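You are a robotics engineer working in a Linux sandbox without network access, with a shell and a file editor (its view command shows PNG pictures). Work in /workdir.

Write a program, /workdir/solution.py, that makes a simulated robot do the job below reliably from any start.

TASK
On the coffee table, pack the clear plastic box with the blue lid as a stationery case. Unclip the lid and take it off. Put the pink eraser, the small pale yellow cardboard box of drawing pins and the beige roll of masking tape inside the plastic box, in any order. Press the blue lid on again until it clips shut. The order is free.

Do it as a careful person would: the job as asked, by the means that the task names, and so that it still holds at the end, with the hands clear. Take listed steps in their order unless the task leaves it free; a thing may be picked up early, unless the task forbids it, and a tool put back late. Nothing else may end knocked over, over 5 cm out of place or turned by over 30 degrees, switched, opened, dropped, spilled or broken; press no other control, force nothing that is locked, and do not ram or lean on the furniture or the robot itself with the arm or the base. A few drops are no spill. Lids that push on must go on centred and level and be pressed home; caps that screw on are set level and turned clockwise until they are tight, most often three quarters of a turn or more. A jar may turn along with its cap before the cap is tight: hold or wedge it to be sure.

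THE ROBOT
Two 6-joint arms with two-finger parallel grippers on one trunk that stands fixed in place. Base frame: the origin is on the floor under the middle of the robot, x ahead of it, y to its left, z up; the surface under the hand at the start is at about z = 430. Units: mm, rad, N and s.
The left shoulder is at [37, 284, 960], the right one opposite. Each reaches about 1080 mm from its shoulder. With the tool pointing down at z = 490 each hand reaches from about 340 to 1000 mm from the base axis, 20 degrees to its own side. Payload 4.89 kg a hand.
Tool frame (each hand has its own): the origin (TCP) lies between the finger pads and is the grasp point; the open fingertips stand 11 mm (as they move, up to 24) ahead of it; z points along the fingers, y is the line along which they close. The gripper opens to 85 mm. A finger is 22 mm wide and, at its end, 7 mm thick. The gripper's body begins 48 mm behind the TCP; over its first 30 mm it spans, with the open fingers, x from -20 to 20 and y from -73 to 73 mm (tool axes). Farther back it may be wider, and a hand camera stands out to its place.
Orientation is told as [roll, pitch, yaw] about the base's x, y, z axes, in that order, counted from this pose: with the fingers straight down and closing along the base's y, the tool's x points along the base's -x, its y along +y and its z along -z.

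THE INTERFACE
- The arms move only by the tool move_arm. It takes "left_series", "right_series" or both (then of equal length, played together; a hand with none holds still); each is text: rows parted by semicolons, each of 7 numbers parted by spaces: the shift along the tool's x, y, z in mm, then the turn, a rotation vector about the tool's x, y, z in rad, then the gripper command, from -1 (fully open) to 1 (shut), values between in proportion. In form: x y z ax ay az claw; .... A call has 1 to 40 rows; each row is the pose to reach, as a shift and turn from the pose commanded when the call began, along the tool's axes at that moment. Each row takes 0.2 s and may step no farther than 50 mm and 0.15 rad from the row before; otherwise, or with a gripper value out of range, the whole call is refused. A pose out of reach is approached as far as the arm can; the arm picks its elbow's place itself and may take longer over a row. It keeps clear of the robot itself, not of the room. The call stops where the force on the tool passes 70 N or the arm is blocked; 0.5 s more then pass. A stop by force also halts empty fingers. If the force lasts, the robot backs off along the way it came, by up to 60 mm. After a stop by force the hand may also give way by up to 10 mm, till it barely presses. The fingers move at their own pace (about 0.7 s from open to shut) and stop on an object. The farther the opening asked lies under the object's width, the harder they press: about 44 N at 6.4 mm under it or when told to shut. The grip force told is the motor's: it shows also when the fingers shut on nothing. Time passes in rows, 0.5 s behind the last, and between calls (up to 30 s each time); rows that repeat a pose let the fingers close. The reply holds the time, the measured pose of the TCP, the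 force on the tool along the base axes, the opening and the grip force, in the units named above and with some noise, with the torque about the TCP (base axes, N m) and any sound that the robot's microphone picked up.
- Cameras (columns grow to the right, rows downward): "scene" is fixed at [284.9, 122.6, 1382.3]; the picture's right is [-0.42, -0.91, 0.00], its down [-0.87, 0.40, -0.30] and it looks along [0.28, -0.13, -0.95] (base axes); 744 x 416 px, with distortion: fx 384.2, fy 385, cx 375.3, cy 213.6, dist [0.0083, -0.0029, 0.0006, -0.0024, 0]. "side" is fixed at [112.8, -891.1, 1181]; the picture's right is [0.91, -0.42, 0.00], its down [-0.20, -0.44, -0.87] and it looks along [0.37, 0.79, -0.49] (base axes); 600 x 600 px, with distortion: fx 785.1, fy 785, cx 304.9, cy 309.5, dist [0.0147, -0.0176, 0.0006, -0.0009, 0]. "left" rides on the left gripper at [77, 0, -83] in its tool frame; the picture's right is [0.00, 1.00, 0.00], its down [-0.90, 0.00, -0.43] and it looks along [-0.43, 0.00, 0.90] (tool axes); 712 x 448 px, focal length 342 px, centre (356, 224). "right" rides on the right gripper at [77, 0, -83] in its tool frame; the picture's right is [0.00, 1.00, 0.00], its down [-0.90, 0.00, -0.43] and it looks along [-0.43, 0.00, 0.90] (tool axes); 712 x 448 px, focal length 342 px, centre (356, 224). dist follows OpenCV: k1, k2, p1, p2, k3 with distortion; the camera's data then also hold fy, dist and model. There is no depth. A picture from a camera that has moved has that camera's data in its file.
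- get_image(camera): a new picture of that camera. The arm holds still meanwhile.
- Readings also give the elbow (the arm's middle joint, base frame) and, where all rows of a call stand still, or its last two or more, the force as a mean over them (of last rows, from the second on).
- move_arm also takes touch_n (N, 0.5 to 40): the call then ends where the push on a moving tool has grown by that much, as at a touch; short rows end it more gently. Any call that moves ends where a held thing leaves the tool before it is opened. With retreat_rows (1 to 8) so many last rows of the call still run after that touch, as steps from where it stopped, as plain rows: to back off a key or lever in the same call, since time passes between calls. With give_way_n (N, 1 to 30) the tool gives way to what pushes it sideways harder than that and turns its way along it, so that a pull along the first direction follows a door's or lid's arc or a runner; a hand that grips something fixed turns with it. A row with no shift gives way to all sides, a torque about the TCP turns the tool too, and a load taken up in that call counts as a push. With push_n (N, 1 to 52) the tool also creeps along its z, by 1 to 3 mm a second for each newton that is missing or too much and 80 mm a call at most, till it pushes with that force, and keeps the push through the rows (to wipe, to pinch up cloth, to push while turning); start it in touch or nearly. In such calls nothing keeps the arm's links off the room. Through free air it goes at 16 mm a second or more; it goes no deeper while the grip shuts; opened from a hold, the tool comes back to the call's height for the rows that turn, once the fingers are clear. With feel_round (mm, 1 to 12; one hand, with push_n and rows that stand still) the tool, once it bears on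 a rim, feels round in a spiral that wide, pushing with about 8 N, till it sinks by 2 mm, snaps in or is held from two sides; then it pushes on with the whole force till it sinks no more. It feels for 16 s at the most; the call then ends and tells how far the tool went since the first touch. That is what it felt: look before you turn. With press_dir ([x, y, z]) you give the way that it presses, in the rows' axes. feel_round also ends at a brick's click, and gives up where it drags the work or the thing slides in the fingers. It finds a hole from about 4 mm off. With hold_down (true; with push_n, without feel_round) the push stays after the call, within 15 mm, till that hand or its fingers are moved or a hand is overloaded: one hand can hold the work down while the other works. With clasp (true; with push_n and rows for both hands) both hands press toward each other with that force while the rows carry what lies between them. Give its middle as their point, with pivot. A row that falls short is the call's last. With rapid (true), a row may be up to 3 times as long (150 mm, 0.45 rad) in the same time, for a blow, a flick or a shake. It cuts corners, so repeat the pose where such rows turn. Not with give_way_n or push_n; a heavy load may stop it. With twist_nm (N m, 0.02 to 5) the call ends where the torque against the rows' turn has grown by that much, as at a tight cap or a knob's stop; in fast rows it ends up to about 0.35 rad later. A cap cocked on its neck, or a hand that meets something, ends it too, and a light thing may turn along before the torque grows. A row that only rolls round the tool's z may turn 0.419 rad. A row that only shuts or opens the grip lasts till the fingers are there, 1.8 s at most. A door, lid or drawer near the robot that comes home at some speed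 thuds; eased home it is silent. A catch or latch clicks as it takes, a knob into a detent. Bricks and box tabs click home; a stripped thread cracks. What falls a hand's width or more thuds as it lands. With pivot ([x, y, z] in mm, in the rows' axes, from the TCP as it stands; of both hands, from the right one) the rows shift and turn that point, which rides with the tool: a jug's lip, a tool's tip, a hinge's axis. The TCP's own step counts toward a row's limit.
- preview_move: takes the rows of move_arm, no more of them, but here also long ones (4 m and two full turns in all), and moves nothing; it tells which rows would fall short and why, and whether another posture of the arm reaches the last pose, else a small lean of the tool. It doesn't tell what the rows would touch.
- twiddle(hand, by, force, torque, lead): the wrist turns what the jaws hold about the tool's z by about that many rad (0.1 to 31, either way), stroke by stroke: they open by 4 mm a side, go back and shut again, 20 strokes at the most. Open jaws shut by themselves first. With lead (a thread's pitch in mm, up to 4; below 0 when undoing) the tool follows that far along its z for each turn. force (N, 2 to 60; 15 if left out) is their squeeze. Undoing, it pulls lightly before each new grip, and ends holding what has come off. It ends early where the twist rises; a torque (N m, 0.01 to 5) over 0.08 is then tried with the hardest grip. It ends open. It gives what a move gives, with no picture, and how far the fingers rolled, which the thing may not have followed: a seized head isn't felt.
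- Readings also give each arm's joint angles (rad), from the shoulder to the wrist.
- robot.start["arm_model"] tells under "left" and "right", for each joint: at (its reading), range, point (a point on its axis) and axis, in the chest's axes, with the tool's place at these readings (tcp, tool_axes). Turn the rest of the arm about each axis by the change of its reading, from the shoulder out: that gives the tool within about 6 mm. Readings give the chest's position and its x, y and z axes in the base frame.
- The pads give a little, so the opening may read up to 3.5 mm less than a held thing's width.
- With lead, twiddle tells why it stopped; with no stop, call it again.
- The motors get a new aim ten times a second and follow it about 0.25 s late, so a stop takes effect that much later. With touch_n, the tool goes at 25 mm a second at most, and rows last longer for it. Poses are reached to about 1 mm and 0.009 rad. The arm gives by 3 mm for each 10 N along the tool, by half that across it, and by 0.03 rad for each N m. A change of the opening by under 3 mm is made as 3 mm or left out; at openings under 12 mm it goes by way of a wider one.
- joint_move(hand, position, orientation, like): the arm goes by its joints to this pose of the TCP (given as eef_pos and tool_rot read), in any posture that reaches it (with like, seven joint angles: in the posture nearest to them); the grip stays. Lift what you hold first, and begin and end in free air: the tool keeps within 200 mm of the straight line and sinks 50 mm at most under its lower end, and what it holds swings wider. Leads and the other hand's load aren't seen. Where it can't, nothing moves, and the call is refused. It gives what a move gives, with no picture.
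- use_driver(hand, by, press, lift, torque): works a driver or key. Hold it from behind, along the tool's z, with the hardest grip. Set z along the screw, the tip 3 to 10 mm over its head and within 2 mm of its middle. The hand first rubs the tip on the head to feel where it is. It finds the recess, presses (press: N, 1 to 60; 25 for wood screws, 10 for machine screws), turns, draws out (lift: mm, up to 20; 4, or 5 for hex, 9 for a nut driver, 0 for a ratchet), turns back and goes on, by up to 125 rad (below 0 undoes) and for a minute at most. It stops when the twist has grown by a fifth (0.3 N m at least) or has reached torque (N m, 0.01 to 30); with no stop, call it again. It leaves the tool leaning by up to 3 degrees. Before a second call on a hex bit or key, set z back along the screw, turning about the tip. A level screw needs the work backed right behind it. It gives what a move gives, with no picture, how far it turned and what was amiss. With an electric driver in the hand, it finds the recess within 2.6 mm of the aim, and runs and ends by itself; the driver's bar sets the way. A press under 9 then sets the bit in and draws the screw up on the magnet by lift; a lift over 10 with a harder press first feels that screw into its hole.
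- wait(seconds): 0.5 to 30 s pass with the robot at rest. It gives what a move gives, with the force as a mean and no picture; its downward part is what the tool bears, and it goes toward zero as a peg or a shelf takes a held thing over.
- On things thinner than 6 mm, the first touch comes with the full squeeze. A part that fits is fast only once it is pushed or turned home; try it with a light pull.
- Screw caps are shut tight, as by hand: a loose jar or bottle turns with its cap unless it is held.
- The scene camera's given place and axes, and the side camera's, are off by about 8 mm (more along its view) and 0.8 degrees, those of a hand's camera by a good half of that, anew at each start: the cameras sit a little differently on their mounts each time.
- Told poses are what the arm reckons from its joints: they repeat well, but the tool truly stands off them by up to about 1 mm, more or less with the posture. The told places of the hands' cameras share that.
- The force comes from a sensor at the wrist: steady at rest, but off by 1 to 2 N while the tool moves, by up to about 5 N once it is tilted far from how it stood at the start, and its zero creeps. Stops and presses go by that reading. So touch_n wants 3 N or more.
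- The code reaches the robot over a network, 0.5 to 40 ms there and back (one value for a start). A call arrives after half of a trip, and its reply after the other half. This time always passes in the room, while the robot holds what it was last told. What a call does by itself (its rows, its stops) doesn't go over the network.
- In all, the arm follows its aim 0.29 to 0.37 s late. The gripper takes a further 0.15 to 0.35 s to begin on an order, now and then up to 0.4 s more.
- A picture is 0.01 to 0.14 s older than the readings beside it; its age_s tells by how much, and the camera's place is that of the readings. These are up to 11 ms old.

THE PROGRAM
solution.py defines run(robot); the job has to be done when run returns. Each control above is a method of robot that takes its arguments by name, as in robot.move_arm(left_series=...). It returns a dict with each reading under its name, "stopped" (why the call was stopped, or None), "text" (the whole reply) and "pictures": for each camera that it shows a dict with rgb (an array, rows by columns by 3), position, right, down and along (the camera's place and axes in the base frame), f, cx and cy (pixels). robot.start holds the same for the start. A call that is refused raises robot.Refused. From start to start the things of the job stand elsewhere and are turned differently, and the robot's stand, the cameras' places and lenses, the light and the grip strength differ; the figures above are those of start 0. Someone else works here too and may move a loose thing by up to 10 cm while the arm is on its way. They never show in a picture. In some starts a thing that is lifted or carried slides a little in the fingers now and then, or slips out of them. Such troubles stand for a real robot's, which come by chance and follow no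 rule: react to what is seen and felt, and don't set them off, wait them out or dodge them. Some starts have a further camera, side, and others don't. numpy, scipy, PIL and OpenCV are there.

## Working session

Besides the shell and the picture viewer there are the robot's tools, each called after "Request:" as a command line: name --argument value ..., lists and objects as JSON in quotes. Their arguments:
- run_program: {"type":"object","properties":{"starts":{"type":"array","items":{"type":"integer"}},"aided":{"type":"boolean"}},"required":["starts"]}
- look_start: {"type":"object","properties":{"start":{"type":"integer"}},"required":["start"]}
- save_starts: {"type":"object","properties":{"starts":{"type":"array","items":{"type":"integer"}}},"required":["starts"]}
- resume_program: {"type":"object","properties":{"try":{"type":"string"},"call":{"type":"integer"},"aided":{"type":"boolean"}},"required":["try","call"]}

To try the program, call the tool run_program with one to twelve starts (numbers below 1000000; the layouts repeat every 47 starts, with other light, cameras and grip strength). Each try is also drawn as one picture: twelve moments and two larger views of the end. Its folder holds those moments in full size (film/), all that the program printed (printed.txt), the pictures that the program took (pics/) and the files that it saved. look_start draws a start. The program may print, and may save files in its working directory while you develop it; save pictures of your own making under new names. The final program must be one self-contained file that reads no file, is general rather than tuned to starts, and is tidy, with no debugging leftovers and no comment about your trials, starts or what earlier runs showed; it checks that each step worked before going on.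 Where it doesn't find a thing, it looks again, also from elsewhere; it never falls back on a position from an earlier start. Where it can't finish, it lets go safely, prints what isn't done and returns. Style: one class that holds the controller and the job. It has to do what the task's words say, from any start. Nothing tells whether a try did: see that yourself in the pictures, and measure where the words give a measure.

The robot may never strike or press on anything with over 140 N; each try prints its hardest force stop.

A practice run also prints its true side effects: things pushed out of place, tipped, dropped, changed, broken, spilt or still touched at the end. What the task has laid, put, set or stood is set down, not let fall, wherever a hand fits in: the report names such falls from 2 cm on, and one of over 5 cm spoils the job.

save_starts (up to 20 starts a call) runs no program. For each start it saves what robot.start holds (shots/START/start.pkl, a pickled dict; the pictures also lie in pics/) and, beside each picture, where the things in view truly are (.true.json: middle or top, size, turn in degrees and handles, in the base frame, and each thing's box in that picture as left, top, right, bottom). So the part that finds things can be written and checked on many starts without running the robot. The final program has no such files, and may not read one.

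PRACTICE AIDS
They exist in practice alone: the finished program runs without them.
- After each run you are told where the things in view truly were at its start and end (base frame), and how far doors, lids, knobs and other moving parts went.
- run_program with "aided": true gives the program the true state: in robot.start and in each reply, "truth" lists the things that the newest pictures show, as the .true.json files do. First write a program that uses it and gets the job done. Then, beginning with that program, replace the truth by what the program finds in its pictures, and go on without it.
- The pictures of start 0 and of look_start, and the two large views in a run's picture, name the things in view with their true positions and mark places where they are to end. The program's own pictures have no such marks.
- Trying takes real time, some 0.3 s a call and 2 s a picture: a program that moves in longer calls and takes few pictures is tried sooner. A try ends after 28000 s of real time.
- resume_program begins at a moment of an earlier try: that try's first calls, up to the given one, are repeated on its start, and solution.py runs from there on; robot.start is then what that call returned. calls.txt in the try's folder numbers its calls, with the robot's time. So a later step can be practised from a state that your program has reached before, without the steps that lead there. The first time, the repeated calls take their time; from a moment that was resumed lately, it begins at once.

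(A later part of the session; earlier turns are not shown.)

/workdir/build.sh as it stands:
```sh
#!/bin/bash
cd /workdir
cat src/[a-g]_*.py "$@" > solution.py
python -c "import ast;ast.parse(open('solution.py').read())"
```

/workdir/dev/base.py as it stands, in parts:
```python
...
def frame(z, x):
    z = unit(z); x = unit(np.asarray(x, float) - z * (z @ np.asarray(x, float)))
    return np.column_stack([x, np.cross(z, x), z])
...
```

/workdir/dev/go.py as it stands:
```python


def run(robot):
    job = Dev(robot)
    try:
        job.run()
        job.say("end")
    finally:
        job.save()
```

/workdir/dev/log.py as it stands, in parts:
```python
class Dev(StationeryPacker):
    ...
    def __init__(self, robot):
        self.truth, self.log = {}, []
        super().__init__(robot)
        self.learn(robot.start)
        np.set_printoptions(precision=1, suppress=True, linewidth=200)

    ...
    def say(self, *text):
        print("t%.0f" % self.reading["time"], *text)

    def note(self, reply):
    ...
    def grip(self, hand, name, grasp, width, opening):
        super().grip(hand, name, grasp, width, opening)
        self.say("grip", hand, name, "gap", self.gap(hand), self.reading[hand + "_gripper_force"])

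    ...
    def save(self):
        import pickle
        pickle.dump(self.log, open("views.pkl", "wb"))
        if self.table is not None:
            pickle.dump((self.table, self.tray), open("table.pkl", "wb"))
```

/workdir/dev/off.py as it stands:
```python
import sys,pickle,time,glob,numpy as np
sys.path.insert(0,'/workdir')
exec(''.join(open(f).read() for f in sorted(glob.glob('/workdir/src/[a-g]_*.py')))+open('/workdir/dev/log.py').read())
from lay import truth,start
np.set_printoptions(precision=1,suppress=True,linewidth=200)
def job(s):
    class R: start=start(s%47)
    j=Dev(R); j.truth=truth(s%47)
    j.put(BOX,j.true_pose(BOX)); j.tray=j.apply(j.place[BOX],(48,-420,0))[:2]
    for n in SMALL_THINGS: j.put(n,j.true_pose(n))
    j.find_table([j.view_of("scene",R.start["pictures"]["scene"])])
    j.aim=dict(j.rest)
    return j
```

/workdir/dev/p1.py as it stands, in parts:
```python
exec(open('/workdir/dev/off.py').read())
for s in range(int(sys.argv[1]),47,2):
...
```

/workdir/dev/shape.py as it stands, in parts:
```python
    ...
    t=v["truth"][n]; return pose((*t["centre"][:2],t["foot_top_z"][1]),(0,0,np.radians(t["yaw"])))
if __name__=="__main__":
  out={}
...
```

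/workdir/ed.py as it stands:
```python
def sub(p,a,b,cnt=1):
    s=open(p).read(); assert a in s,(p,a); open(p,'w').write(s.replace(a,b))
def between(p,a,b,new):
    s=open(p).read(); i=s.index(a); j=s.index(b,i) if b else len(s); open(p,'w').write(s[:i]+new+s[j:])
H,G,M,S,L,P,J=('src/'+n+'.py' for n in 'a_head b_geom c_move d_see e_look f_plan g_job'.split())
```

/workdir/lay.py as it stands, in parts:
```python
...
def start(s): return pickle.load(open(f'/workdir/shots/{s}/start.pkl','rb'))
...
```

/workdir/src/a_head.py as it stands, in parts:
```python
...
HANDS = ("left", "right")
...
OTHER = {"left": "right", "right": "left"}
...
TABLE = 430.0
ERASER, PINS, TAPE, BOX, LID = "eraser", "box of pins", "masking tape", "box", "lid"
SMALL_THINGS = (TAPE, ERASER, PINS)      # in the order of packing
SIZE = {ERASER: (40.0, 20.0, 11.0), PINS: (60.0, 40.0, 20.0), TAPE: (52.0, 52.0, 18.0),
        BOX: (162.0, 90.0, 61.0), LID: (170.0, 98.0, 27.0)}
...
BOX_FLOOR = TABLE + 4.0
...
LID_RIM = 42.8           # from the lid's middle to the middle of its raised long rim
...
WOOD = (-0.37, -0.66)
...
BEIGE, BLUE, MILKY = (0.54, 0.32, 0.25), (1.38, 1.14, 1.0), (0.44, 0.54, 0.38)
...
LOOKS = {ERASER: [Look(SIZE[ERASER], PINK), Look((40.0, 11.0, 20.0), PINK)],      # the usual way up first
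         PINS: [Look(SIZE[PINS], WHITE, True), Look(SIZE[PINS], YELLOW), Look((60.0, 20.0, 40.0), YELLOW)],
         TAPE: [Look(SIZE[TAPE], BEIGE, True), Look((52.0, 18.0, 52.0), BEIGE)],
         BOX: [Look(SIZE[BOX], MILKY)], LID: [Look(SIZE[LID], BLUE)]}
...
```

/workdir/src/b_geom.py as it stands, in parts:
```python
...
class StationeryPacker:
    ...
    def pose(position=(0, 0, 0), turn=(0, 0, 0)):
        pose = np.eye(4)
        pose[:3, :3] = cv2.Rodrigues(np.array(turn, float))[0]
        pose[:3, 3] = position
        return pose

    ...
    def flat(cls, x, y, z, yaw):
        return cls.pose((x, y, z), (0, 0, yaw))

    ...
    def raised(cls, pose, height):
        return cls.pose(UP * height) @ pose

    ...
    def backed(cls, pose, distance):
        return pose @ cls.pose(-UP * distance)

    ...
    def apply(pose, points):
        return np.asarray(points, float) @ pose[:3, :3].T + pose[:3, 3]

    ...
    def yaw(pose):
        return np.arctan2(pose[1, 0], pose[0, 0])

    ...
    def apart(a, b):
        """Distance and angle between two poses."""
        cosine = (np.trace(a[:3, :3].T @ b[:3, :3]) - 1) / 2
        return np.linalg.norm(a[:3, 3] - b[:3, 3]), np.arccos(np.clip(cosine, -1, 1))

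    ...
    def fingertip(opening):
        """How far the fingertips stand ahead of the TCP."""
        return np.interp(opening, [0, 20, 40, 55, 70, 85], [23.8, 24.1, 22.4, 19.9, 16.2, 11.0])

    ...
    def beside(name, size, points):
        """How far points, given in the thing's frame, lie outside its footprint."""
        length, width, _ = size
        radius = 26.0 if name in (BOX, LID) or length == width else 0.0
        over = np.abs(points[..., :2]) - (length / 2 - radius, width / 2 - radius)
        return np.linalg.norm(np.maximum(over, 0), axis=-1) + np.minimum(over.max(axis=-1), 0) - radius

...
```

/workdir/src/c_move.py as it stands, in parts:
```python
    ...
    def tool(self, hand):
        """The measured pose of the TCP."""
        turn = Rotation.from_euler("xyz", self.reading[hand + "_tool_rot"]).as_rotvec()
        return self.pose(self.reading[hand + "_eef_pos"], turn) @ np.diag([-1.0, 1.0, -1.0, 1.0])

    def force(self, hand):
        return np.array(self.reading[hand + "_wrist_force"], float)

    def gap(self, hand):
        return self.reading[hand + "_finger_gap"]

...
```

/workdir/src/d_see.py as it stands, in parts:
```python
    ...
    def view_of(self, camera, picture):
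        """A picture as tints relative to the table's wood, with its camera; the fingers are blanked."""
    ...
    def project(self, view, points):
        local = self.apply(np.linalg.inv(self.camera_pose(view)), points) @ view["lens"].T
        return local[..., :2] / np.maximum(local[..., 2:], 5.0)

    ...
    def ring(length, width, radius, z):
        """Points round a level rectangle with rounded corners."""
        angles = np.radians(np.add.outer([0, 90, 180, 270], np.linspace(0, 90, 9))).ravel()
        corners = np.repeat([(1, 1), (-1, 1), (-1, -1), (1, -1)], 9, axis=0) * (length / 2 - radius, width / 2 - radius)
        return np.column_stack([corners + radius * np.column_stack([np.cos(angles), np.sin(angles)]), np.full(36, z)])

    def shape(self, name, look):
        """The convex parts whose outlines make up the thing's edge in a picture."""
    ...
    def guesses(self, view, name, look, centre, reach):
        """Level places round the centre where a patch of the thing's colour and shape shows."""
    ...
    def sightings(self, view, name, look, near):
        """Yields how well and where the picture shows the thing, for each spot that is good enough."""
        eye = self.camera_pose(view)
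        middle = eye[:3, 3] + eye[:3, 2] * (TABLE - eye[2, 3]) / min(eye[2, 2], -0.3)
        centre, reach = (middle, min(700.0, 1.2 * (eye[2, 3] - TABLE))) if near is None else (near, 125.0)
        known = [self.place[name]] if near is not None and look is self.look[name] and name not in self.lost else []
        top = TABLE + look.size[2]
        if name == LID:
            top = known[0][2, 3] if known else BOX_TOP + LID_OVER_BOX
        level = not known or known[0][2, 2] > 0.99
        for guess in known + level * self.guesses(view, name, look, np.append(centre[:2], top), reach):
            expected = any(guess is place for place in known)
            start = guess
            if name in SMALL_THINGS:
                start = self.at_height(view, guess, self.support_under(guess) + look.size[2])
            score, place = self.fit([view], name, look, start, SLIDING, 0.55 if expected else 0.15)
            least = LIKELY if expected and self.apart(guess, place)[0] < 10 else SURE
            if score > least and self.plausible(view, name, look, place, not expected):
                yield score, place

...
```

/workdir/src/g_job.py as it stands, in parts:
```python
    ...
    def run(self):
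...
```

Request:
run_program --starts '[0,7,9,46]' --aided true

```text
start 0: the program crashed; ended at 13 s after 11 calls; force stops 0; side effects: none; picture: runs/024_start0/film.png
truly, at the start (base frame, mm): food box middle [644.0, -63.0, 460.0], turned -135.0 degrees; pink eraser middle [790.0, -119.0, 435.0], turned 116.0 degrees; drawing pin box middle [564.0, 16.0, 440.0], turned -146.0 degrees; masking tape roll middle [477.0, 157.0, 439.0], turned -19.0 degrees; tied bunch of tulips middle [940.0, -319.0, 678.0], turned -135.0 degrees; frosted candle glass middle [866.0, -365.0, 472.0], turned -135.0 degrees; glass jar with ribbon middle [940.0, -319.0, 521.0], turned -160.0 degrees; lid middle [644.0, -63.0, 489.0], turned -135.0 degrees; hearth-side leaf support middle [734.0, -214.0, 395.0], slid to 0.0 (shut 0.0, open 150.0); round silver tray middle [975.0, -326.0, 441.0], turned -135.0 degrees; hearth-side table leaf middle [629.0, -319.0, 298.0], turned to -0.0 degrees (shut 0.0, open 90.0); marble coaster middle [1053.0, -283.0, 462.0], turned -103.0 degrees
truly, at the end (base frame, mm): food box middle [644.0, -63.0, 460.0], turned -135.0 degrees; pink eraser middle [790.0, -119.0, 435.0], turned 116.0 degrees; drawing pin box middle [564.0, 16.0, 440.0], turned -146.0 degrees; masking tape roll middle [477.0, 157.0, 439.0], turned -19.0 degrees; lid middle [644.0, -63.0, 489.0], turned -135.0 degrees; hearth-side leaf support middle [734.0, -214.0, 395.0], slid to 0.0 (shut 0.0, open 150.0); tied bunch of tulips middle [940.0, -319.0, 678.0], turned -135.0 degrees; glass jar with ribbon middle [940.0, -319.0, 521.0], turned -160.0 degrees; frosted candle glass middle [866.0, -365.0, 472.0], turned -135.0 degrees; hearth-side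 table leaf middle [629.0, -319.0, 298.0], turned to -0.0 degrees (shut 0.0, open 90.0)
truly, parts that move: hearth-side leaf support slides from 0 (shut) to 150 (open) mm: 0 at the start, 0 to 0 on the way, 0 at the end; hearth-side table leaf turns from 0 (shut) to 90 (open) degrees: -0 at the start, -0 to -0 on the way, -0 at the end
t3   spot lid v0 survey [0.72] [644.6 -70.6 498. ] look0 err [5.  5.8 0. ] y-0
t3   spot masking tape v0 survey [0.99] [473.5 152.9 448. ] look0 err [-2.  -5.1  0. ] y0
t3   spot eraser v0 survey [0.96] [ 793.3 -128.9  441. ] look0 err [-10.3   1.4   0. ] y2
t3   spot box of pins v0 survey [0.98, 0.6] [562.4   9.4 450. ] look0 err [5.  4.6 0. ] y0
Traceback (most recent call last):
  File "solution.py", line 1476, in run
    job.run()
    ~~~~~~~^^
  File "solution.py", line 1356, in run
    self.persist(*steps[0][1:])
    ~~~~~~~~~~~~^^^^^^^^^^^^^^^
  File "solution.py", line 1126, in persist
    return step(*arguments)
  File "solution.py", line 814, in survey
    views = self.calibrate_cameras()
  File "solution.py", line 793, in calibrate_cameras
    self.inspect(LID)
    ~~~~~~~~~~~~^^^^^
  File "solution.py", line 730, in inspect
    if self.spot(name, self.look_at(position, 230.0), position):
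       ~~~~~~~~~^^^^^^^^^^^^^^^^^^^^^^^^^^^^^^^^^^^^^^^^^^^^^^^
  File "solution.py", line 1426, in spot
    ok = super().spot(name, views, near, any_way_up)
  File "solution.py", line 706, in spot
    for view in views for score, place in self.sightings(view, name, look, near)]
                                          ~~~~~~~~~~~~~~^^^^^^^^^^^^^^^^^^^^^^^^
  File "solution.py", line 1420, in sightings
    for score, place in super().sightings(view, name, look, near):
                        ~~~~~~~~~~~~~~~~~^^^^^^^^^^^^^^^^^^^^^^^^
  File "solution.py", line 587, in sightings
    for guess in known + level * self.guesses(view, name, look, np.append(centre[:2], top), reach):
                         ~~~~~~^~~~~~~~~~~~~~~~~~~~~~~~~~~~~~~~~~~~~~~~~~~~~~~~~~~~~~~~~~~~~~~~~~~
TypeError: can't multiply sequence by non-int of type 'numpy.bool'

start 7: the program crashed; ended at 14 s after 11 calls; force stops 0; side effects: none; picture: runs/024_start7/film.png
truly, at the start (base frame, mm): food box middle [706.0, -71.0, 460.0], turned -135.0 degrees; pink eraser middle [858.0, -116.0, 435.0], turned 97.0 degrees; drawing pin box middle [482.0, 1.0, 440.0], turned 109.0 degrees; masking tape roll middle [750.0, 148.0, 439.0], turned 53.0 degrees; lid middle [706.0, -71.0, 489.0], turned -135.0 degrees; tied bunch of tulips middle [1002.0, -327.0, 678.0], turned -135.0 degrees; frosted candle glass middle [928.0, -373.0, 472.0], turned -135.0 degrees; glass jar with ribbon middle [1002.0, -327.0, 521.0], turned -160.0 degrees; hearth-side table leaf middle [699.0, -319.0, 298.0], turned to -0.0 degrees (shut 0.0, open 90.0)
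truly, at the end (base frame, mm): food box middle [706.0, -71.0, 460.0], turned -135.0 degrees; pink eraser middle [858.0, -116.0, 435.0], turned 97.0 degrees; drawing pin box middle [482.0, 1.0, 440.0], turned 109.0 degrees; masking tape roll middle [750.0, 148.0, 439.0], turned 53.0 degrees; lid middle [706.0, -71.0, 489.0], turned -135.0 degrees; tied bunch of tulips middle [1002.0, -327.0, 678.0], turned -135.0 degrees; glass jar with ribbon middle [1002.0, -327.0, 521.0], turned -160.0 degrees; frosted candle glass middle [928.0, -373.0, 472.0], turned -135.0 degrees; hearth-side table leaf middle [699.0, -319.0, 298.0], turned to -0.0 degrees (shut 0.0, open 90.0)
truly, parts that move: hearth-side table leaf turns from 0 (shut) to 90 (open) degrees: -0 at the start, -0 to -0 on the way, -0 at the end
t3   spot lid v0 survey [0.99] [701.5 -83.  498. ] look0 err [11.7  5.4  0. ] y-1
t3   spot masking tape v0 survey [0.99] [749.3 137.1 448. ] look0 err [-9.1 -6.   0. ] y0
t3   spot eraser v0 survey [0.98] [ 854.9 -130.3  441. ] look0 err [-13.8   4.8   0. ] y-2
t3   spot box of pins v0 survey [0.98, 0.68] [477.1  -7.4 450. ] look0 err [-6.4  7.3  0. ] y-1
Traceback (most recent call last):
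  File "solution.py", line 1476, in run
    job.run()
    ~~~~~~~^^
  File "solution.py", line 1356, in run
    self.persist(*steps[0][1:])
    ~~~~~~~~~~~~^^^^^^^^^^^^^^^
  File "solution.py", line 1126, in persist
    return step(*arguments)
  File "solution.py", line 814, in survey
    views = self.calibrate_cameras()
  File "solution.py", line 793, in calibrate_cameras
    self.inspect(LID)
    ~~~~~~~~~~~~^^^^^
  File "solution.py", line 730, in inspect
    if self.spot(name, self.look_at(position, 230.0), position):
       ~~~~~~~~~^^^^^^^^^^^^^^^^^^^^^^^^^^^^^^^^^^^^^^^^^^^^^^^
  File "solution.py", line 1426, in spot
    ok = super().spot(name, views, near, any_way_up)
  File "solution.py", line 706, in spot
    for view in views for score, place in self.sightings(view, name, look, near)]
                                          ~~~~~~~~~~~~~~^^^^^^^^^^^^^^^^^^^^^^^^
  File "solution.py", line 1420, in sightings
    for score, place in super().sightings(view, name, look, near):
                        ~~~~~~~~~~~~~~~~~^^^^^^^^^^^^^^^^^^^^^^^^
  File "solution.py", line 587, in sightings
    for guess in known + level * self.guesses(view, name, look, np.append(centre[:2], top), reach):
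                         ~~~~~~^~~~~~~~~~~~~~~~~~~~~~~~~~~~~~~~~~~~~~~~~~~~~~~~~~~~~~~~~~~~~~~~~~~
TypeError: can't multiply sequence by non-int of type 'numpy.bool'

start 9: the program crashed; ended at 16 s after 12 calls; force stops 0; side effects: none; picture: runs/024_start9/film.png
truly, at the start (base frame, mm): food box middle [904.0, 33.0, 460.0], turned -135.0 degrees; pink eraser middle [772.0, -187.0, 435.0], turned -65.0 degrees; drawing pin box middle [774.0, 35.0, 440.0], turned -135.0 degrees; masking tape roll middle [729.0, 153.0, 439.0], turned -103.0 degrees
truly, at the end (base frame, mm): food box middle [904.0, 33.0, 460.0], turned -135.0 degrees; pink eraser middle [772.0, -187.0, 435.0], turned -65.0 degrees; drawing pin box middle [774.0, 35.0, 440.0], turned -135.0 degrees; masking tape roll middle [729.0, 153.0, 439.0], turned -103.0 degrees; lid middle [904.0, 33.0, 489.0], turned -135.0 degrees; hearth-side leaf support middle [875.0, -143.0, 395.0], slid to 0.0 (shut 0.0, open 150.0); tied bunch of tulips middle [1199.0, -224.0, 678.0], turned -135.0 degrees; frosted candle glass middle [1125.0, -269.0, 472.0], turned -135.0 degrees; glass jar with ribbon middle [1199.0, -223.0, 521.0], turned -160.0 degrees; hearth-side table leaf middle [770.0, -248.0, 298.0], turned to -0.0 degrees (shut 0.0, open 90.0)
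truly, parts that move: hearth-side leaf support slides from 0 (shut) to 150 (open) mm: 0 at the start, 0 to 0 on the way, 0 at the end; hearth-side table leaf turns from 0 (shut) to 90 (open) degrees: -0 at the start, -0 to -0 on the way, -0 at the end
t3   spot lid v0 survey [0.89] [901.6  34.1 498. ] look0 
t3   spot masking tape v0 survey [0.98] [726.8 156.3 448. ] look0 err [-2.7 -2.8  0. ] y0
t3   spot eraser v0 survey [0.95] [ 768.3 -184.9  441. ] look0 err [-3.5 -2.4  0. ] y-0
t3   spot box of pins v0 survey [0.98] [771.3  36.9 450. ] look0 err [ 0.5 -3.2  0. ] y-0
Traceback (most recent call last):
  File "solution.py", line 1476, in run
    job.run()
    ~~~~~~~^^
  File "solution.py", line 1356, in run
    self.persist(*steps[0][1:])
    ~~~~~~~~~~~~^^^^^^^^^^^^^^^
  File "solution.py", line 1126, in persist
    return step(*arguments)
  File "solution.py", line 814, in survey
    views = self.calibrate_cameras()
  File "solution.py", line 793, in calibrate_cameras
    self.inspect(LID)
    ~~~~~~~~~~~~^^^^^
  File "solution.py", line 730, in inspect
    if self.spot(name, self.look_at(position, 230.0), position):
       ~~~~~~~~~^^^^^^^^^^^^^^^^^^^^^^^^^^^^^^^^^^^^^^^^^^^^^^^
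  File "solution.py", line 1426, in spot
    ok = super().spot(name, views, near, any_way_up)
  File "solution.py", line 706, in spot
    for view in views for score, place in self.sightings(view, name, look, near)]
                                          ~~~~~~~~~~~~~~^^^^^^^^^^^^^^^^^^^^^^^^
  File "solution.py", line 1420, in sightings
    for score, place in super().sightings(view, name, look, near):
                        ~~~~~~~~~~~~~~~~~^^^^^^^^^^^^^^^^^^^^^^^^
  File "solution.py", line 587, in sightings
    for guess in known + level * self.guesses(view, name, look, np.append(centre[:2], top), reach):
                         ~~~~~~^~~~~~~~~~~~~~~~~~~~~~~~~~~~~~~~~~~~~~~~~~~~~~~~~~~~~~~~~~~~~~~~~~~
TypeError: can't multiply sequence by non-int of type 'numpy.bool'

start 46: the program crashed; ended at 13 s after 11 calls; force stops 0; side effects: none; picture: runs/024_start46/film.png
truly, at the start (base frame, mm): food box middle [609.0, 185.0, 460.0], turned -135.0 degrees; pink eraser middle [762.0, -196.0, 435.0], turned 77.0 degrees; drawing pin box middle [416.0, 80.0, 440.0], turned -12.0 degrees; masking tape roll middle [683.0, 375.0, 439.0], turned -97.0 degrees; tied bunch of tulips middle [905.0, -71.0, 678.0], turned -135.0 degrees; lid middle [609.0, 185.0, 489.0], turned -135.0 degrees; frosted candle glass middle [831.0, -117.0, 472.0], turned -135.0 degrees; glass jar with ribbon middle [905.0, -71.0, 521.0], turned -160.0 degrees; hearth-side leaf support middle [734.0, -143.0, 395.0], slid to 0.0 (shut 0.0, open 150.0); round silver tray middle [940.0, -78.0, 441.0], turned -135.0 degrees
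truly, at the end (base frame, mm): food box middle [609.0, 185.0, 460.0], turned -135.0 degrees; pink eraser middle [762.0, -196.0, 435.0], turned 77.0 degrees; drawing pin box middle [416.0, 80.0, 440.0], turned -12.0 degrees; masking tape roll middle [683.0, 375.0, 439.0], turned -97.0 degrees; lid middle [609.0, 185.0, 489.0], turned -135.0 degrees; tied bunch of tulips middle [905.0, -71.0, 678.0], turned -135.0 degrees; glass jar with ribbon middle [905.0, -71.0, 521.0], turned -160.0 degrees; frosted candle glass middle [831.0, -117.0, 472.0], turned -135.0 degrees; hearth-side leaf support middle [734.0, -143.0, 395.0], slid to 0.0 (shut 0.0, open 150.0)
truly, parts that move: hearth-side leaf support slides from 0 (shut) to 150 (open) mm: 0 at the start, 0 to 0 on the way, 0 at the end
t3   spot lid v0 survey [0.95] [607.7 194.6 498. ] look0 err [-5.9 -7.7  0. ] y-0
t3   spot masking tape v0 survey [] MISSED
t3   spot eraser v0 survey [0.92] [ 758.8 -189.2  441. ] look0 err [5.9 4.7 0. ] y-0
t3   spot box of pins v0 survey [0.99] [412.5  90.8 450. ] look0 err [-5.7  9.8  0. ] y-0
Traceback (most recent call last):
  File "solution.py", line 1476, in run
    job.run()
    ~~~~~~~^^
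  File "solution.py", line 1356, in run
    self.persist(*steps[0][1:])
    ~~~~~~~~~~~~^^^^^^^^^^^^^^^
  File "solution.py", line 1126, in persist
    return step(*arguments)
  File "solution.py", line 814, in survey
    views = self.calibrate_cameras()
  File "solution.py", line 793, in calibrate_cameras
    self.inspect(LID)
    ~~~~~~~~~~~~^^^^^
  File "solution.py", line 730, in inspect
    if self.spot(name, self.look_at(position, 230.0), position):
       ~~~~~~~~~^^^^^^^^^^^^^^^^^^^^^^^^^^^^^^^^^^^^^^^^^^^^^^^
  File "solution.py", line 1426, in spot
    ok = super().spot(name, views, near, any_way_up)
  File "solution.py", line 706, in spot
    for view in views for score, place in self.sightings(view, name, look, near)]
                                          ~~~~~~~~~~~~~~^^^^^^^^^^^^^^^^^^^^^^^^
  File "solution.py", line 1420, in sightings
    for score, place in super().sightings(view, name, look, near):
                        ~~~~~~~~~~~~~~~~~^^^^^^^^^^^^^^^^^^^^^^^^
  File "solution.py", line 587, in sightings
    for guess in known + level * self.guesses(view, name, look, np.append(centre[:2], top), reach):
                         ~~~~~~^~~~~~~~~~~~~~~~~~~~~~~~~~~~~~~~~~~~~~~~~~~~~~~~~~~~~~~~~~~~~~~~~~~
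TypeError: can't multiply sequence by non-int of type 'numpy.bool'
```

```bash
cd /workdir && python - <<'E'
from ed import *
sub(S,'''        level = not known or known[0][2, 2] > 0.99
        for guess in known + level * self.guesses(view, name, look, np.append(centre[:2], top), reach):
''','''        tilted = known and known[0][2, 2] < 0.99
        for guess in known + ([] if tilted else self.guesses(view, name, look, np.append(centre[:2], top), reach)):
''')
sub("dev/log.py",'''        print("t%.0f" % self.reading["time"], *text)
''','''        self.lines.append(" ".join(map(str, ("t%.0f" % self.reading["time"], *text))))

    def persist(self, step, *arguments):
        self.say("STEP", step.__name__, *arguments)
        return super().persist(step, *arguments)

    def let_go(self):
        import sys
        self.say("let go", self.load, sys._getframe(1).f_locals.get("reason", ""))
        super().let_go()
''')
sub("dev/log.py","self.truth, self.log = {}, []","self.truth, self.log, self.lines = {}, [], []")
sub("dev/log.py",'''        import pickle
''','''        import pickle
        open("log.txt", "w").write("\\n".join(self.lines) + "\\n")
''')
E
cat > dev/mock.py <<'E'
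"""A crude stand-in for the robot, to smoke-test the program offline."""
exec(open('/workdir/dev/off.py').read())
K=StationeryPacker
def rgb_of(c):
    g=np.exp(c[0]/2+WOOD[0]); b=g*np.exp(c[1]+WOOD[1]); v=np.array([1,g,b]); return tuple(float(x) for x in v/v.max()*200-8)
class Mock:
    class Refused(Exception): pass
    def __init__(s,n,events=()):
        s.start=start(n); s.j=j=job(n); s.tool={h:j.tool(h) for h in HANDS}; s.gap={h:85.0 for h in HANDS}; s.held={h:None for h in HANDS}
        s.p=dict(j.place); s.look=dict(j.look); s.table=j.place[BOX].copy(); s.t=0; s.clipped=True; s.events=list(events); s.rows=0
    def reply(s,stopped=None,text=""):
        r=dict(time=s.t,stopped=stopped,text=text)
        for h in HANDS:
            T=s.tool[h]@np.diag([-1.,1,-1,1])
            r.update({h+"_eef_pos":T[:3,3].copy(),h+"_tool_rot":Rotation.from_matrix(T[:3,:3]).as_euler("xyz"),h+"_finger_gap":s.gap[h],h+"_gripper_force":20. if s.held[h] else 0.,h+"_wrist_force":np.zeros(3)})
        return r
    def wait(s,seconds): s.t+=seconds; return s.reply()
    def foot(s,n): return K.apply(s.p[n],np.vstack(s.j.shape(n,s.look[n]._replace(top_only=False))))[:,2].min()
    def over(s,n,p): return K.beside(n,SIZE[n],K.apply(np.linalg.inv(s.p[n]),p))<0
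    def settle(s,n):
        p=s.p[n]; z=TABLE+s.look[n].size[2]
        if n!=BOX and s.over(BOX,p[:3,3]): z+=41.5 if n==LID else 4
        if n==LID and p[2,2]<0.2: s.p[n]=K.flat(*p[:2,3],z,K.yaw(p)) if p[2,2]>-0.9 else K.flat(*p[:2,3],TABLE,K.yaw(p))@K.pose(turn=(np.pi,0,0)); return
        s.p[n]=s.p[BOX]@K.pose((0,0,8.3)) if n==LID and z>490 and K.apart(p,s.p[BOX])[0]<20 else K.flat(*p[:2,3],z,K.yaw(p))
    def move_arm(s,touch_n=None,**kw):
        (key,series),=kw.items(); h=key[:-7]; origin=s.tool[h]; rows=[np.array(r.split(),float) for r in series.split(";")]; text=""; assert len(rows)<=40
        for r in rows:
            T=origin@K.pose(r[:3],r[3:6]); d,a=K.apart(s.tool[h],T); assert d<=50 and a<=0.15,(d,a); s.t+=0.2
            old=s.tool[h]; s.tool[h]=T; want=(1-r[6])/2*85; tips=K.apply(T,(0,0,K.fingertip(s.gap[h])))
            if s.held[h]:
                n,rel,w=s.held[h]
                if want>w+1: s.held[h]=None; s.gap[h]=want; s.settle(n); continue
                s.p[n]=T@rel
                if n==LID and s.clipped and s.held[OTHER[h]] and s.p[LID][2,3]>505: s.clipped=False; text="heard: pop"
                if s.clipped and n in (BOX,LID) and not s.held[OTHER[h]]: s.p[BOX if n==LID else LID]=K.raised(s.p[n],-7 if n==LID else 7)
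                for e in s.events:
                    if e(s,n,h): s.events.remove(e); s.held[h]=None; s.gap[h]=want; return s.reply("left the tool")
                if touch_n and T[2,3]<old[2,3] and s.foot(n)<(BOX_FLOOR if n in SMALL_THINGS and s.over(BOX,T[:3,3]) else TABLE): return s.reply("touch")
            else:
                if want<s.gap[h]-1:
                    for n in (*SMALL_THINGS,LID,BOX):
                        q=K.apply(np.linalg.inv(s.p[n]),tips); y=s.p[n][:3,:3].T@T[:3,1]; size=s.look[n].size
                        if n==LID: w=12. if abs(abs(q[1])-LID_RIM)<8 and abs(q[0])<60 and -8<q[2]<0 else 3. if abs(abs(q[0])-84)<5 and abs(q[1])<20 and -27<q[2]<-8 else 0
                        elif n==BOX: w=78. if s.over(BOX,tips) and q[2]<-30 and s.gap[h]>80 else 0
                        else: w=size[int(abs(y[1])>0.7)] if np.hypot(*q[:2])<9 and -size[2]<q[2]<0 else 0
                        if want<w<s.gap[h]: s.held[h]=(n,np.linalg.inv(T)@s.p[n],w); want=w; break
                s.gap[h]=want
                q=K.apply(np.linalg.inv(s.p[LID]),tips)
                if s.over(LID,tips) and -15<q[2]<-4 and T[2,3]<old[2,3] and not s.held[h] and s.p[LID][2,2]>0:
                    if touch_n: s.tool[h]=K.backed(T,-4-q[2]); return s.reply("touch")
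                    if q[2]<-9 and not s.clipped and s.p[LID][2,3]>495: s.clipped=True; text="heard: snap"; s.p[LID]=K.raised(s.p[BOX],7)
        return s.reply(text=text)
    def get_image(s,camera):
        pic=dict(s.start["pictures"][camera]); pic.pop("dist",None)
        if camera in HANDS:
            T=s.tool[camera]; a=np.arctan2(0.43,0.9)
            pic.update(position=K.apply(T,(77,0,-83)),right=T[:3,1],down=T[:3,:3]@(-np.cos(a),0,-np.sin(a)),along=T[:3,:3]@(-np.sin(a),0,np.cos(a)))
        im=np.zeros_like(pic["rgb"]); im[:]=rgb_of((0.7,0.6)); view=dict(s.j.view_of("x",dict(pic,rgb=im)))
        def fill(points,c): cv2.fillConvexPoly(im,np.int32(cv2.convexHull(np.float32(np.clip(s.j.project(view,points),-1e5,1e5)))*8),rgb_of(c),16,3)
        cam=np.linalg.inv(view["told"])
        for u in range(-230,270,50):
            for v in range(-800,350,50):
                P=K.apply(s.table,[(u+i,v+k,-61) for i in(-1,51) for k in(-1,51)])
                if K.apply(cam,P)[:,2].min()>20: fill(P,(0,0))
        P=K.apply(s.table,K.ring(332,332,166,-41)+(48,-420,0))
        if K.apply(cam,P)[:,2].min()>20: fill(P,(0.75,0.7))
        for n in sorted(s.p,key=lambda n:-1 if n==BOX else s.p[n][2,3]+(30 if n==LID else 0)):
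            look=s.look[n]; P=K.apply(s.p[n],np.vstack(s.j.shape(n,look._replace(top_only=False))))
            if K.apply(cam,P)[:,2].min()<10: continue
            if n==LID:
                for part in s.j.shape(n,look)[:1]: fill(K.apply(s.p[n],part),BLUE)
                for x in (-1,1): fill(K.apply(s.p[n],[(x*a,y,z) for a in(83,85) for y in(-26,26) for z in(-10,-27)]),BLUE)
                continue
            fill(P,(0.3,-0.4) if look.top_only else look.colour); fill(K.apply(s.p[n],np.vstack(s.j.shape(n,look))),look.colour)
            if n==TAPE and look.top_only: fill(K.apply(s.p[n],K.ring(25,25,12.5,0)),(0,0))
        r=s.reply(); r["pictures"]={camera:dict(pic,rgb=im)}
        r["truth"]=[dict(name=Dev.NAMES[n],centre=p[:3,3].round(1).tolist(),foot_top_z=[0,p[2,3]],yaw=np.degrees(K.yaw(p)),tilt=round(np.degrees(np.arccos(np.clip(p[2,2],-1,1))))) for n,p in s.p.items()]
        return r
def drop(name,rel=None,look=0,skip=0):
    """Slips the thing once it is up in the air; rel is its resting pose in the box's frame."""
    state={"skip":skip,"last":None}
    def event(s,n,h):
        if n!=name or s.foot(n)<465 or (n==LID and (s.clipped or bool(skip)!=any(s.over(BOX,s.p[m][:3,3]) for m in SMALL_THINGS) or s.over(BOX,s.p[n][:3,3]))): return False
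        s.look[n]=LOOKS[n][look]
        if rel is None: s.settle(n)
        else: s.p[n]=s.p[BOX]@rel
        return True
    return event
def play(n,events=(),show=False):
    m=Mock(n,events); j=Dev(m)
    try: j.run()
    finally:
        if show: print("\n".join(j.lines))
    print(n,"t%.0f"%m.t,"pictures",len(j.log),"clipped",m.clipped,{k:K.apply(np.linalg.inv(m.p[BOX]),m.p[k][:3,3]).round() for k in SMALL_THINGS},"box moved %.0f"%K.apart(m.p[BOX],m.table)[0],flush=True)
    return m,j
if __name__=="__main__":
    for a in sys.argv[1:]: play(int(a.rstrip("v")),show=a.endswith("v"))
E
time python dev/mock.py 0v 2>&1 | cut -c1-170
```

```text
t0 STEP survey
t0 let go {'left': None, 'right': None} 
t2   spot lid v0 survey [0.98] [644.3 -62.6 498. ] look0 err [0.5 0.1 0. ] y0
t2   spot masking tape v0 survey [1.0] [477.2 157.1 448. ] look0 err [ 0.2 -0.   0. ] y0
t2   spot eraser v0 survey [0.93] [ 789.9 -118.7  441. ] look0 err [ 0.3 -0.   0. ] y-7
t2   spot box of pins v0 survey [1.0] [564.   16.1 450. ] look0 err [0. 0. 0.] y-1
t8   spot lid v3 inspect:lid [0.99, 0.99] [644.1 -62.9 498. ] look0 err [ 0.1 -0.   0. ] y0
t45 calibrated ['r', 'r', 'r', 'r', 'r', 'l', 'l', 'l', 'l', 'l'] [-0.3 -0.1  0.7  0.4  1.6  0.5] [-0.  -0.1  0.6  0.1  0.3 -0.4] err [ 0. -0.  0.] y0
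t45   spot masking tape v13 survey [0.99, 0.99, 0.99] [477.1 156.6 448. ] look0 err [-0.3 -0.4  0. ] y0
t45   spot eraser v13 survey [0.95, 0.95, 0.94] [ 789.1 -119.9  441. ] look0 err [-0.4  1.1  0. ] y-0
t45   spot box of pins v13 survey [1.0, 1.0, 0.99] [563.8  16.  450. ] look0 err [-0.1  0.1  0. ] y0
t45 STEP take_lid_off
t45 let go {'left': None, 'right': None} 
t47   spot lid v14 inspect:lid [0.99, 0.99] [643.9 -63.  498. ] look0 err [-0.   0.1  0. ] y-0
t55   spot lid v15 confirm:lid [0.99, 0.88] [644. -63. 498.] look0 err [-0.  0.  0.] y0
t59 grip right box gap 78.0 20.0
t64   spot lid v16 confirm:lid [1.0, 0.9] [643.9 -63.  498. ] look0 err [-0.   0.1  0. ] y-0
t65   spot lid v17 confirm:lid [1.0, 0.76] [643.9 -62.8 498. ] look0 err [0.1 0.2 0. ] y-0
t68   touch in pinch_lid left left 3.4 [596.  -50.2 516.4]
t68 grip left lid gap 12.0 20.0
t71    heard: pop
t78 set down lid [ -90. -150.]
t81 lid in hand v18 changed by 0.0 0.000 [ 686.3 -232.5  497. ] [686.4, -232.7, 497.2] [0, np.float64(497.20019999999994)] 0
t87   spot lid v19 inspect:lid [1.0, 1.0] [ 686.5 -232.8  457. ] look0 err [-0.  -0.1  0. ] y0
t87 STEP pack masking tape
t87 let go {'left': None, 'right': None} 
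t92   spot masking tape v20 confirm:masking tape [0.99, 0.99] [476.7 157.1 448. ] look0 err [-0.1  0.3  0. ] y0
t93   spot masking tape v21 confirm:masking tape [1.0, 1.0] [476.6 157.  448. ] look0 err [-0.2  0.3  0. ] y0
t95 grip left masking tape gap 52.0 20.0
t100   spot box v22 hover [0.97, 0.67] [643.6 -62.7 491. ] look0 err [-0.1  0.5  0. ] y-0
t104   touch in put_in left left 0.0 [633.7 -72.6 457.4]
t107   spot box v23 put_in [0.98, 0.98] [643.8 -62.8 491. ] look0 err [-0.   0.3  0. ] y0
t107   spot masking tape v23 put_in [0.97, 0.97] [633.9 -72.7 452. ] look0 err [-0.   0.1  0. ] y0
t113 STEP pack eraser
t113 let go {'left': None, 'right': None} 
t121   spot eraser v24 confirm:eraser [0.96, 0.96] [ 789.7 -118.4  441. ] look0 err [ 0.6 -0.   0. ] y0
t122   spot eraser v25 confirm:eraser [0.97, 0.97] [ 789.8 -118.5  441. ] look0 err [ 0.6 -0.   0. ] y0
t124 grip right eraser gap 20.0 20.0
t128   spot box v26 hover [0.85] [643.9 -62.5 491. ] look0 err [0.3 0.5 0. ] y0
t132   touch in put_in right left 0.1 [671.2 -35.  461.9]
t134   spot box v27 put_in [0.97, 0.97] [643.9 -62.6 491. ] look0 err [0.2 0.3 0. ] y-0
t134   spot eraser v27 put_in [0.97] [675.4 -31.4 445. ] look0 err [0.3 0.  0. ] y-1
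t134 STEP pack box of pins
t134 let go {'left': None, 'right': None} 
t138   spot box of pins v28 confirm:box of pins [0.98, 0.98] [563.6  15.8 450. ] look0 err [-0.4  0.   0. ] y0
t139   spot box of pins v29 confirm:box of pins [0.98, 0.98] [563.6  15.8 450. ] look0 err [-0.5  0.   0. ] y-0
t141 grip right box of pins gap 40.0 20.0
t144   spot box v30 hover [0.96, 0.72] [643.8 -62.6 491. ] look0 err [0.1 0.4 0. ] y0
t148   touch in put_in right left 0.0 [650.7 -49.  465.2]
t151   spot box v31 put_in [0.97, 0.97] [643.8 -62.7 491. ] look0 err [0.1 0.4 0. ] y0
t151   spot box of pins v31 put_in [0.96, 0.96] [654.  -52.4 454. ] look0 err [-0.4  0.   0. ] y-0
t151 STEP shut_box
t151 let go {'left': None, 'right': None} 
t153   spot lid v32 inspect:lid [1.0, 1.0] [ 686.4 -232.6  457. ] look0 err [0.  0.1 0. ] y0
t161   spot lid v33 confirm:lid [0.99, 0.99] [ 686.5 -232.4  457. ] look0 err [0.3 0.1 0. ] y-0
t163   spot lid v34 confirm:lid [0.99, 0.95] [ 686.4 -232.5  457. ] look0 err [0.1 0.2 0. ] y-0
t165   touch in pinch_lid left left 3.4 [ 656.1 -202.2  475.4]
t166 grip left lid gap 12.0 20.0
t168 lid in hand v35 changed by 0.0 0.000 [ 714.6 -133.3  532. ] [714.6, -133.6, 531.1] [0, np.float64(531.1002000000001)] 0
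t168   spot box v35 hover [0.99] [644.2 -62.9 491. ] look0 err [ 0.2 -0.1  0. ] y-0
t190 examined True v38 [644.  -63.  499.5] tilt 0.0 {'name': 'lid', 'centre': [644.0, -63.0, 499.3], 'foot_top_z': [0, np.float64(499.3)], 'yaw': np.float64(45.0), 'tilt'
t197   spot lid v39 confirm:lid [0.99, 0.84] [644.2 -62.9 499.5] look0 err [ 0.2 -0.   0.2] y0
t200   touch in press_lid left left 4.8 [644.2 -62.9 519.1]
t201    heard: snap
t203 STEP return_box
t203 let go {'left': None, 'right': None} 
t205   spot lid v40 inspect:lid [0.97, 0.97] [644.4 -62.9 498. ] look0 err [ 0.4 -0.2  0. ] y0
0 t210 pictures 41 clipped True {'masking tape': array([-14.,   0., -39.]), 'eraser': array([ 45.,  -0., -46.]), 'box of pins': array([ 15.,  -0., -37.])} box moved 0
real	0m10.342s
user	0m10.622s
sys	0m0.252s
```

```bash
cd /workdir && ./build.sh dev/log.py dev/go.py && export OMP_NUM_THREADS=1 && (python dev/mock.py $(seq 1 2 46) > /tmp/m1 2>&1 & python dev/mock.py $(seq 2 2 46) > /tmp/m0 2>&1; wait); cat /tmp/m0 /tmp/m1 | sed -E "s/\{.*\}//" | cut -c1-150 | awk '/clipped True  box moved [0-9]$/{ok++; next} {print} END{print ok" ok"}'
```

```text
Trying again: the masking tape is nowhere to be seen.
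Trying again: the masking tape is nowhere to be seen.
Trying again: the masking tape is nowhere to be seen.
Trying again: the masking tape is nowhere to be seen.
Trying again: the masking tape is nowhere to be seen.
Trying again: the masking tape is nowhere to be seen.
Trying again: the masking tape is nowhere to be seen.
Trying again: the masking tape is nowhere to be seen.
Giving up: the masking tape is nowhere to be seen. Not done: find the things, take the lid off, pack the masking tape, pack the eraser, pack the box o
Trying again: the box of pins is nowhere to be seen.
Trying again: the box of pins is nowhere to be seen.
Trying again: the box of pins is nowhere to be seen.
Trying again: the box of pins is nowhere to be seen.
Trying again: the box of pins is nowhere to be seen.
Trying again: the box of pins is nowhere to be seen.
Trying again: the box of pins is nowhere to be seen.
Trying again: the box of pins is nowhere to be seen.
Giving up: the box of pins is nowhere to be seen. Not done: find the things, take the lid off, pack the masking tape, pack the eraser, pack the box of
Trying again: the eraser is nowhere to be seen.
Trying again: the eraser is nowhere to be seen.
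Trying again: the eraser is nowhere to be seen.
Trying again: the eraser is nowhere to be seen.
Trying again: the eraser is nowhere to be seen.
Trying again: the eraser is nowhere to be seen.
Trying again: the eraser is nowhere to be seen.
Trying again: the eraser is nowhere to be seen.
Giving up: the eraser is nowhere to be seen. Not done: find the things, take the lid off, pack the masking tape, pack the eraser, pack the box of pins
Trying again: no hand can take the lid.
Trying again: no hand can take the lid.
Trying again: no hand can take the lid.
Trying again: no hand can take the lid.
Trying again: no hand can take the lid.
Trying again: no hand can take the lid.
Trying again: no hand can take the lid.
Trying again: no hand can take the lid.
Giving up: no hand can take the lid. Not done: clip the lid on, put the box back.
9 t222 pictures 53 clipped False  box moved 117
Trying again: the eraser is nowhere to be seen.
Trying again: the eraser is nowhere to be seen.
Trying again: the eraser is nowhere to be seen.
Trying again: the eraser is nowhere to be seen.
Trying again: the eraser is nowhere to be seen.
Trying again: the eraser is nowhere to be seen.
Trying again: the eraser is nowhere to be seen.
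Trying again: the eraser is nowhere to be seen.
Giving up: the eraser is nowhere to be seen. Not done: find the things, take the lid off, pack the masking tape, pack the eraser, pack the box of pins
29 t252 pictures 49 clipped True  box moved 15
Trying again: the box of pins is nowhere to be seen.
Trying again: the box of pins is nowhere to be seen.
Trying again: the box of pins is nowhere to be seen.
Trying again: the box of pins is nowhere to be seen.
Trying again: the box of pins is nowhere to be seen.
Trying again: the box of pins is nowhere to be seen.
Trying again: the box of pins is nowhere to be seen.
Trying again: the box of pins is nowhere to be seen.
Giving up: the box of pins is nowhere to be seen. Not done: find the things, take the lid off, pack the masking tape, pack the eraser, pack the box of
44 ok
```

Request:
run_program --starts '[0,7,9,46]' --aided true

```text
start 0: the program ran to its end; ended at 482 s after 307 calls; force stops 0; side effects: none; picture: runs/025_start0/film.png
truly, at the start (base frame, mm): food box middle [644.0, -63.0, 460.0], turned -135.0 degrees; pink eraser middle [790.0, -119.0, 435.0], turned 116.0 degrees; drawing pin box middle [564.0, 16.0, 440.0], turned -146.0 degrees; masking tape roll middle [477.0, 157.0, 439.0], turned -19.0 degrees; tied bunch of tulips middle [940.0, -319.0, 678.0], turned -135.0 degrees; frosted candle glass middle [866.0, -365.0, 472.0], turned -135.0 degrees; glass jar with ribbon middle [940.0, -319.0, 521.0], turned -160.0 degrees; lid middle [644.0, -63.0, 489.0], turned -135.0 degrees; hearth-side leaf support middle [734.0, -214.0, 395.0], slid to 0.0 (shut 0.0, open 150.0); round silver tray middle [975.0, -326.0, 441.0], turned -135.0 degrees; hearth-side table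 leaf middle [629.0, -319.0, 298.0], turned to -0.0 degrees (shut 0.0, open 90.0); marble coaster middle [1053.0, -283.0, 462.0], turned -103.0 degrees
truly, at the end (base frame, mm): food box middle [640.0, -66.0, 460.0], turned -134.0 degrees; pink eraser middle [677.0, -27.0, 439.0], turned 135.0 degrees; food box top [640.0, -66.0, 434.0], turned -134.0 degrees; drawing pin box middle [651.0, -55.0, 444.0], turned 136.0 degrees; masking tape roll middle [608.0, -96.0, 443.0], turned -51.0 degrees
truly, parts that move: hearth-side leaf support slides from 0 (shut) to 150 (open) mm: 0 at the start, 0 to 0 on the way, 0 at the end; hearth-side table leaf turns from 0 (shut) to 90 (open) degrees: -0 at the start, -0 to -0 on the way, -0 at the end; sofa-side table leaf turns from 0 (shut) to 90 (open) degrees: -0 at the start, -0 to -0 on the way, -0 at the end
The box of pins went into the box, but cannot be made out there.
Trying again: the lid slipped out of the fingers.
Trying again: no hand can take the lid.
Trying again: no hand can take the lid.
Trying again: no hand can take the lid.
Trying again: no hand can take the lid.
Trying again: no hand can take the lid.
Trying again: no hand can take the lid.
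Trying again: no hand can take the lid.
Giving up: no hand can take the lid. Not done: clip the lid on, put the box back.

start 7: the program ran to its end; ended at 512 s after 320 calls; force stops 0; side effects: none; picture: runs/025_start7/film.png
truly, at the start (base frame, mm): food box middle [706.0, -71.0, 460.0], turned -135.0 degrees; pink eraser middle [858.0, -116.0, 435.0], turned 97.0 degrees; drawing pin box middle [482.0, 1.0, 440.0], turned 109.0 degrees; masking tape roll middle [750.0, 148.0, 439.0], turned 53.0 degrees; lid middle [706.0, -71.0, 489.0], turned -135.0 degrees; tied bunch of tulips middle [1002.0, -327.0, 678.0], turned -135.0 degrees; frosted candle glass middle [928.0, -373.0, 472.0], turned -135.0 degrees; glass jar with ribbon middle [1002.0, -327.0, 521.0], turned -160.0 degrees; hearth-side table leaf middle [699.0, -319.0, 298.0], turned to -0.0 degrees (shut 0.0, open 90.0)
truly, at the end (base frame, mm): food box middle [697.0, -76.0, 460.0], turned -135.0 degrees; pink eraser middle [731.0, -41.0, 439.0], turned 136.0 degrees; drawing pin box middle [706.0, -65.0, 444.0], turned 135.0 degrees; masking tape roll middle [665.0, -105.0, 443.0], turned 23.0 degrees
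truly, parts that move: hearth-side table leaf turns from 0 (shut) to 90 (open) degrees: -0 at the start, -0 to -0 on the way, -0 at the end; sofa-side table leaf turns from 0 (shut) to 90 (open) degrees: -0 at the start, -0 to -0 on the way, -0 at the end; hearth-side leaf support slides from 0 (shut) to 150 (open) mm: 0 at the start, 0 to 0 on the way, 0 at the end
The box of pins went into the box, but cannot be made out there.

start 9: the program ran to its end; ended at 507 s after 297 calls; force stops 0; side effects: none; picture: runs/025_start9/film.png
truly, at the start (base frame, mm): food box middle [904.0, 33.0, 460.0], turned -135.0 degrees; pink eraser middle [772.0, -187.0, 435.0], turned -65.0 degrees; drawing pin box middle [774.0, 35.0, 440.0], turned -135.0 degrees; masking tape roll middle [729.0, 153.0, 439.0], turned -103.0 degrees
truly, at the end (base frame, mm): food box middle [895.0, 30.0, 460.0], turned -136.0 degrees; pink eraser middle [936.0, 67.0, 439.0], turned -53.0 degrees; drawing pin box middle [906.0, 39.0, 444.0], turned 134.0 degrees; masking tape roll middle [866.0, 0.0, 443.0], turned 52.0 degrees
truly, parts that move: hearth-side leaf support slides from 0 (shut) to 150 (open) mm: 0 at the start, 0 to 0 on the way, 0 at the end; hearth-side table leaf turns from 0 (shut) to 90 (open) degrees: -0 at the start, -0 to -0 on the way, -0 at the end
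Trying again: the eraser slipped out of the fingers.
Trying again: the lid slipped out of the fingers.

start 46: the program ran to its end; ended at 597 s after 369 calls; force stops 0; side effects: none; picture: runs/025_start46/film.png
truly, at the start (base frame, mm): food box middle [609.0, 185.0, 460.0], turned -135.0 degrees; pink eraser middle [762.0, -196.0, 435.0], turned 77.0 degrees; drawing pin box middle [416.0, 80.0, 440.0], turned -12.0 degrees; masking tape roll middle [683.0, 375.0, 439.0], turned -97.0 degrees; tied bunch of tulips middle [905.0, -71.0, 678.0], turned -135.0 degrees; lid middle [609.0, 185.0, 489.0], turned -135.0 degrees; frosted candle glass middle [831.0, -117.0, 472.0], turned -135.0 degrees; glass jar with ribbon middle [905.0, -71.0, 521.0], turned -160.0 degrees; hearth-side leaf support middle [734.0, -143.0, 395.0], slid to 0.0 (shut 0.0, open 150.0); round silver tray middle [940.0, -78.0, 441.0], turned -135.0 degrees
truly, at the end (base frame, mm): food box middle [610.0, 175.0, 460.0], turned -126.0 degrees; pink eraser middle [640.0, 214.0, 439.0], turned 145.0 degrees; drawing pin box middle [619.0, 187.0, 444.0], turned -35.0 degrees; masking tape roll middle [584.0, 140.0, 443.0], turned -148.0 degrees; lid middle [610.0, 175.0, 489.0], turned -126.0 degrees
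truly, parts that move: hearth-side leaf support slides from 0 (shut) to 150 (open) mm: 0 at the start, 0 to 0 on the way, 0 at the end; hearth-side table leaf turns from 0 (shut) to 90 (open) degrees: -0 at the start, -0 to -0 on the way, -0 at the end; sofa-side table leaf turns from 0 (shut) to 90 (open) degrees: -0 at the start, -0 to -0 on the way, -0 at the end
Trying again: the lid slipped out of the fingers.
Trying again: the lid slipped out of the fingers.
Trying again: the lid slipped out of the fingers.
Trying again: the lid slipped out of the fingers.
```

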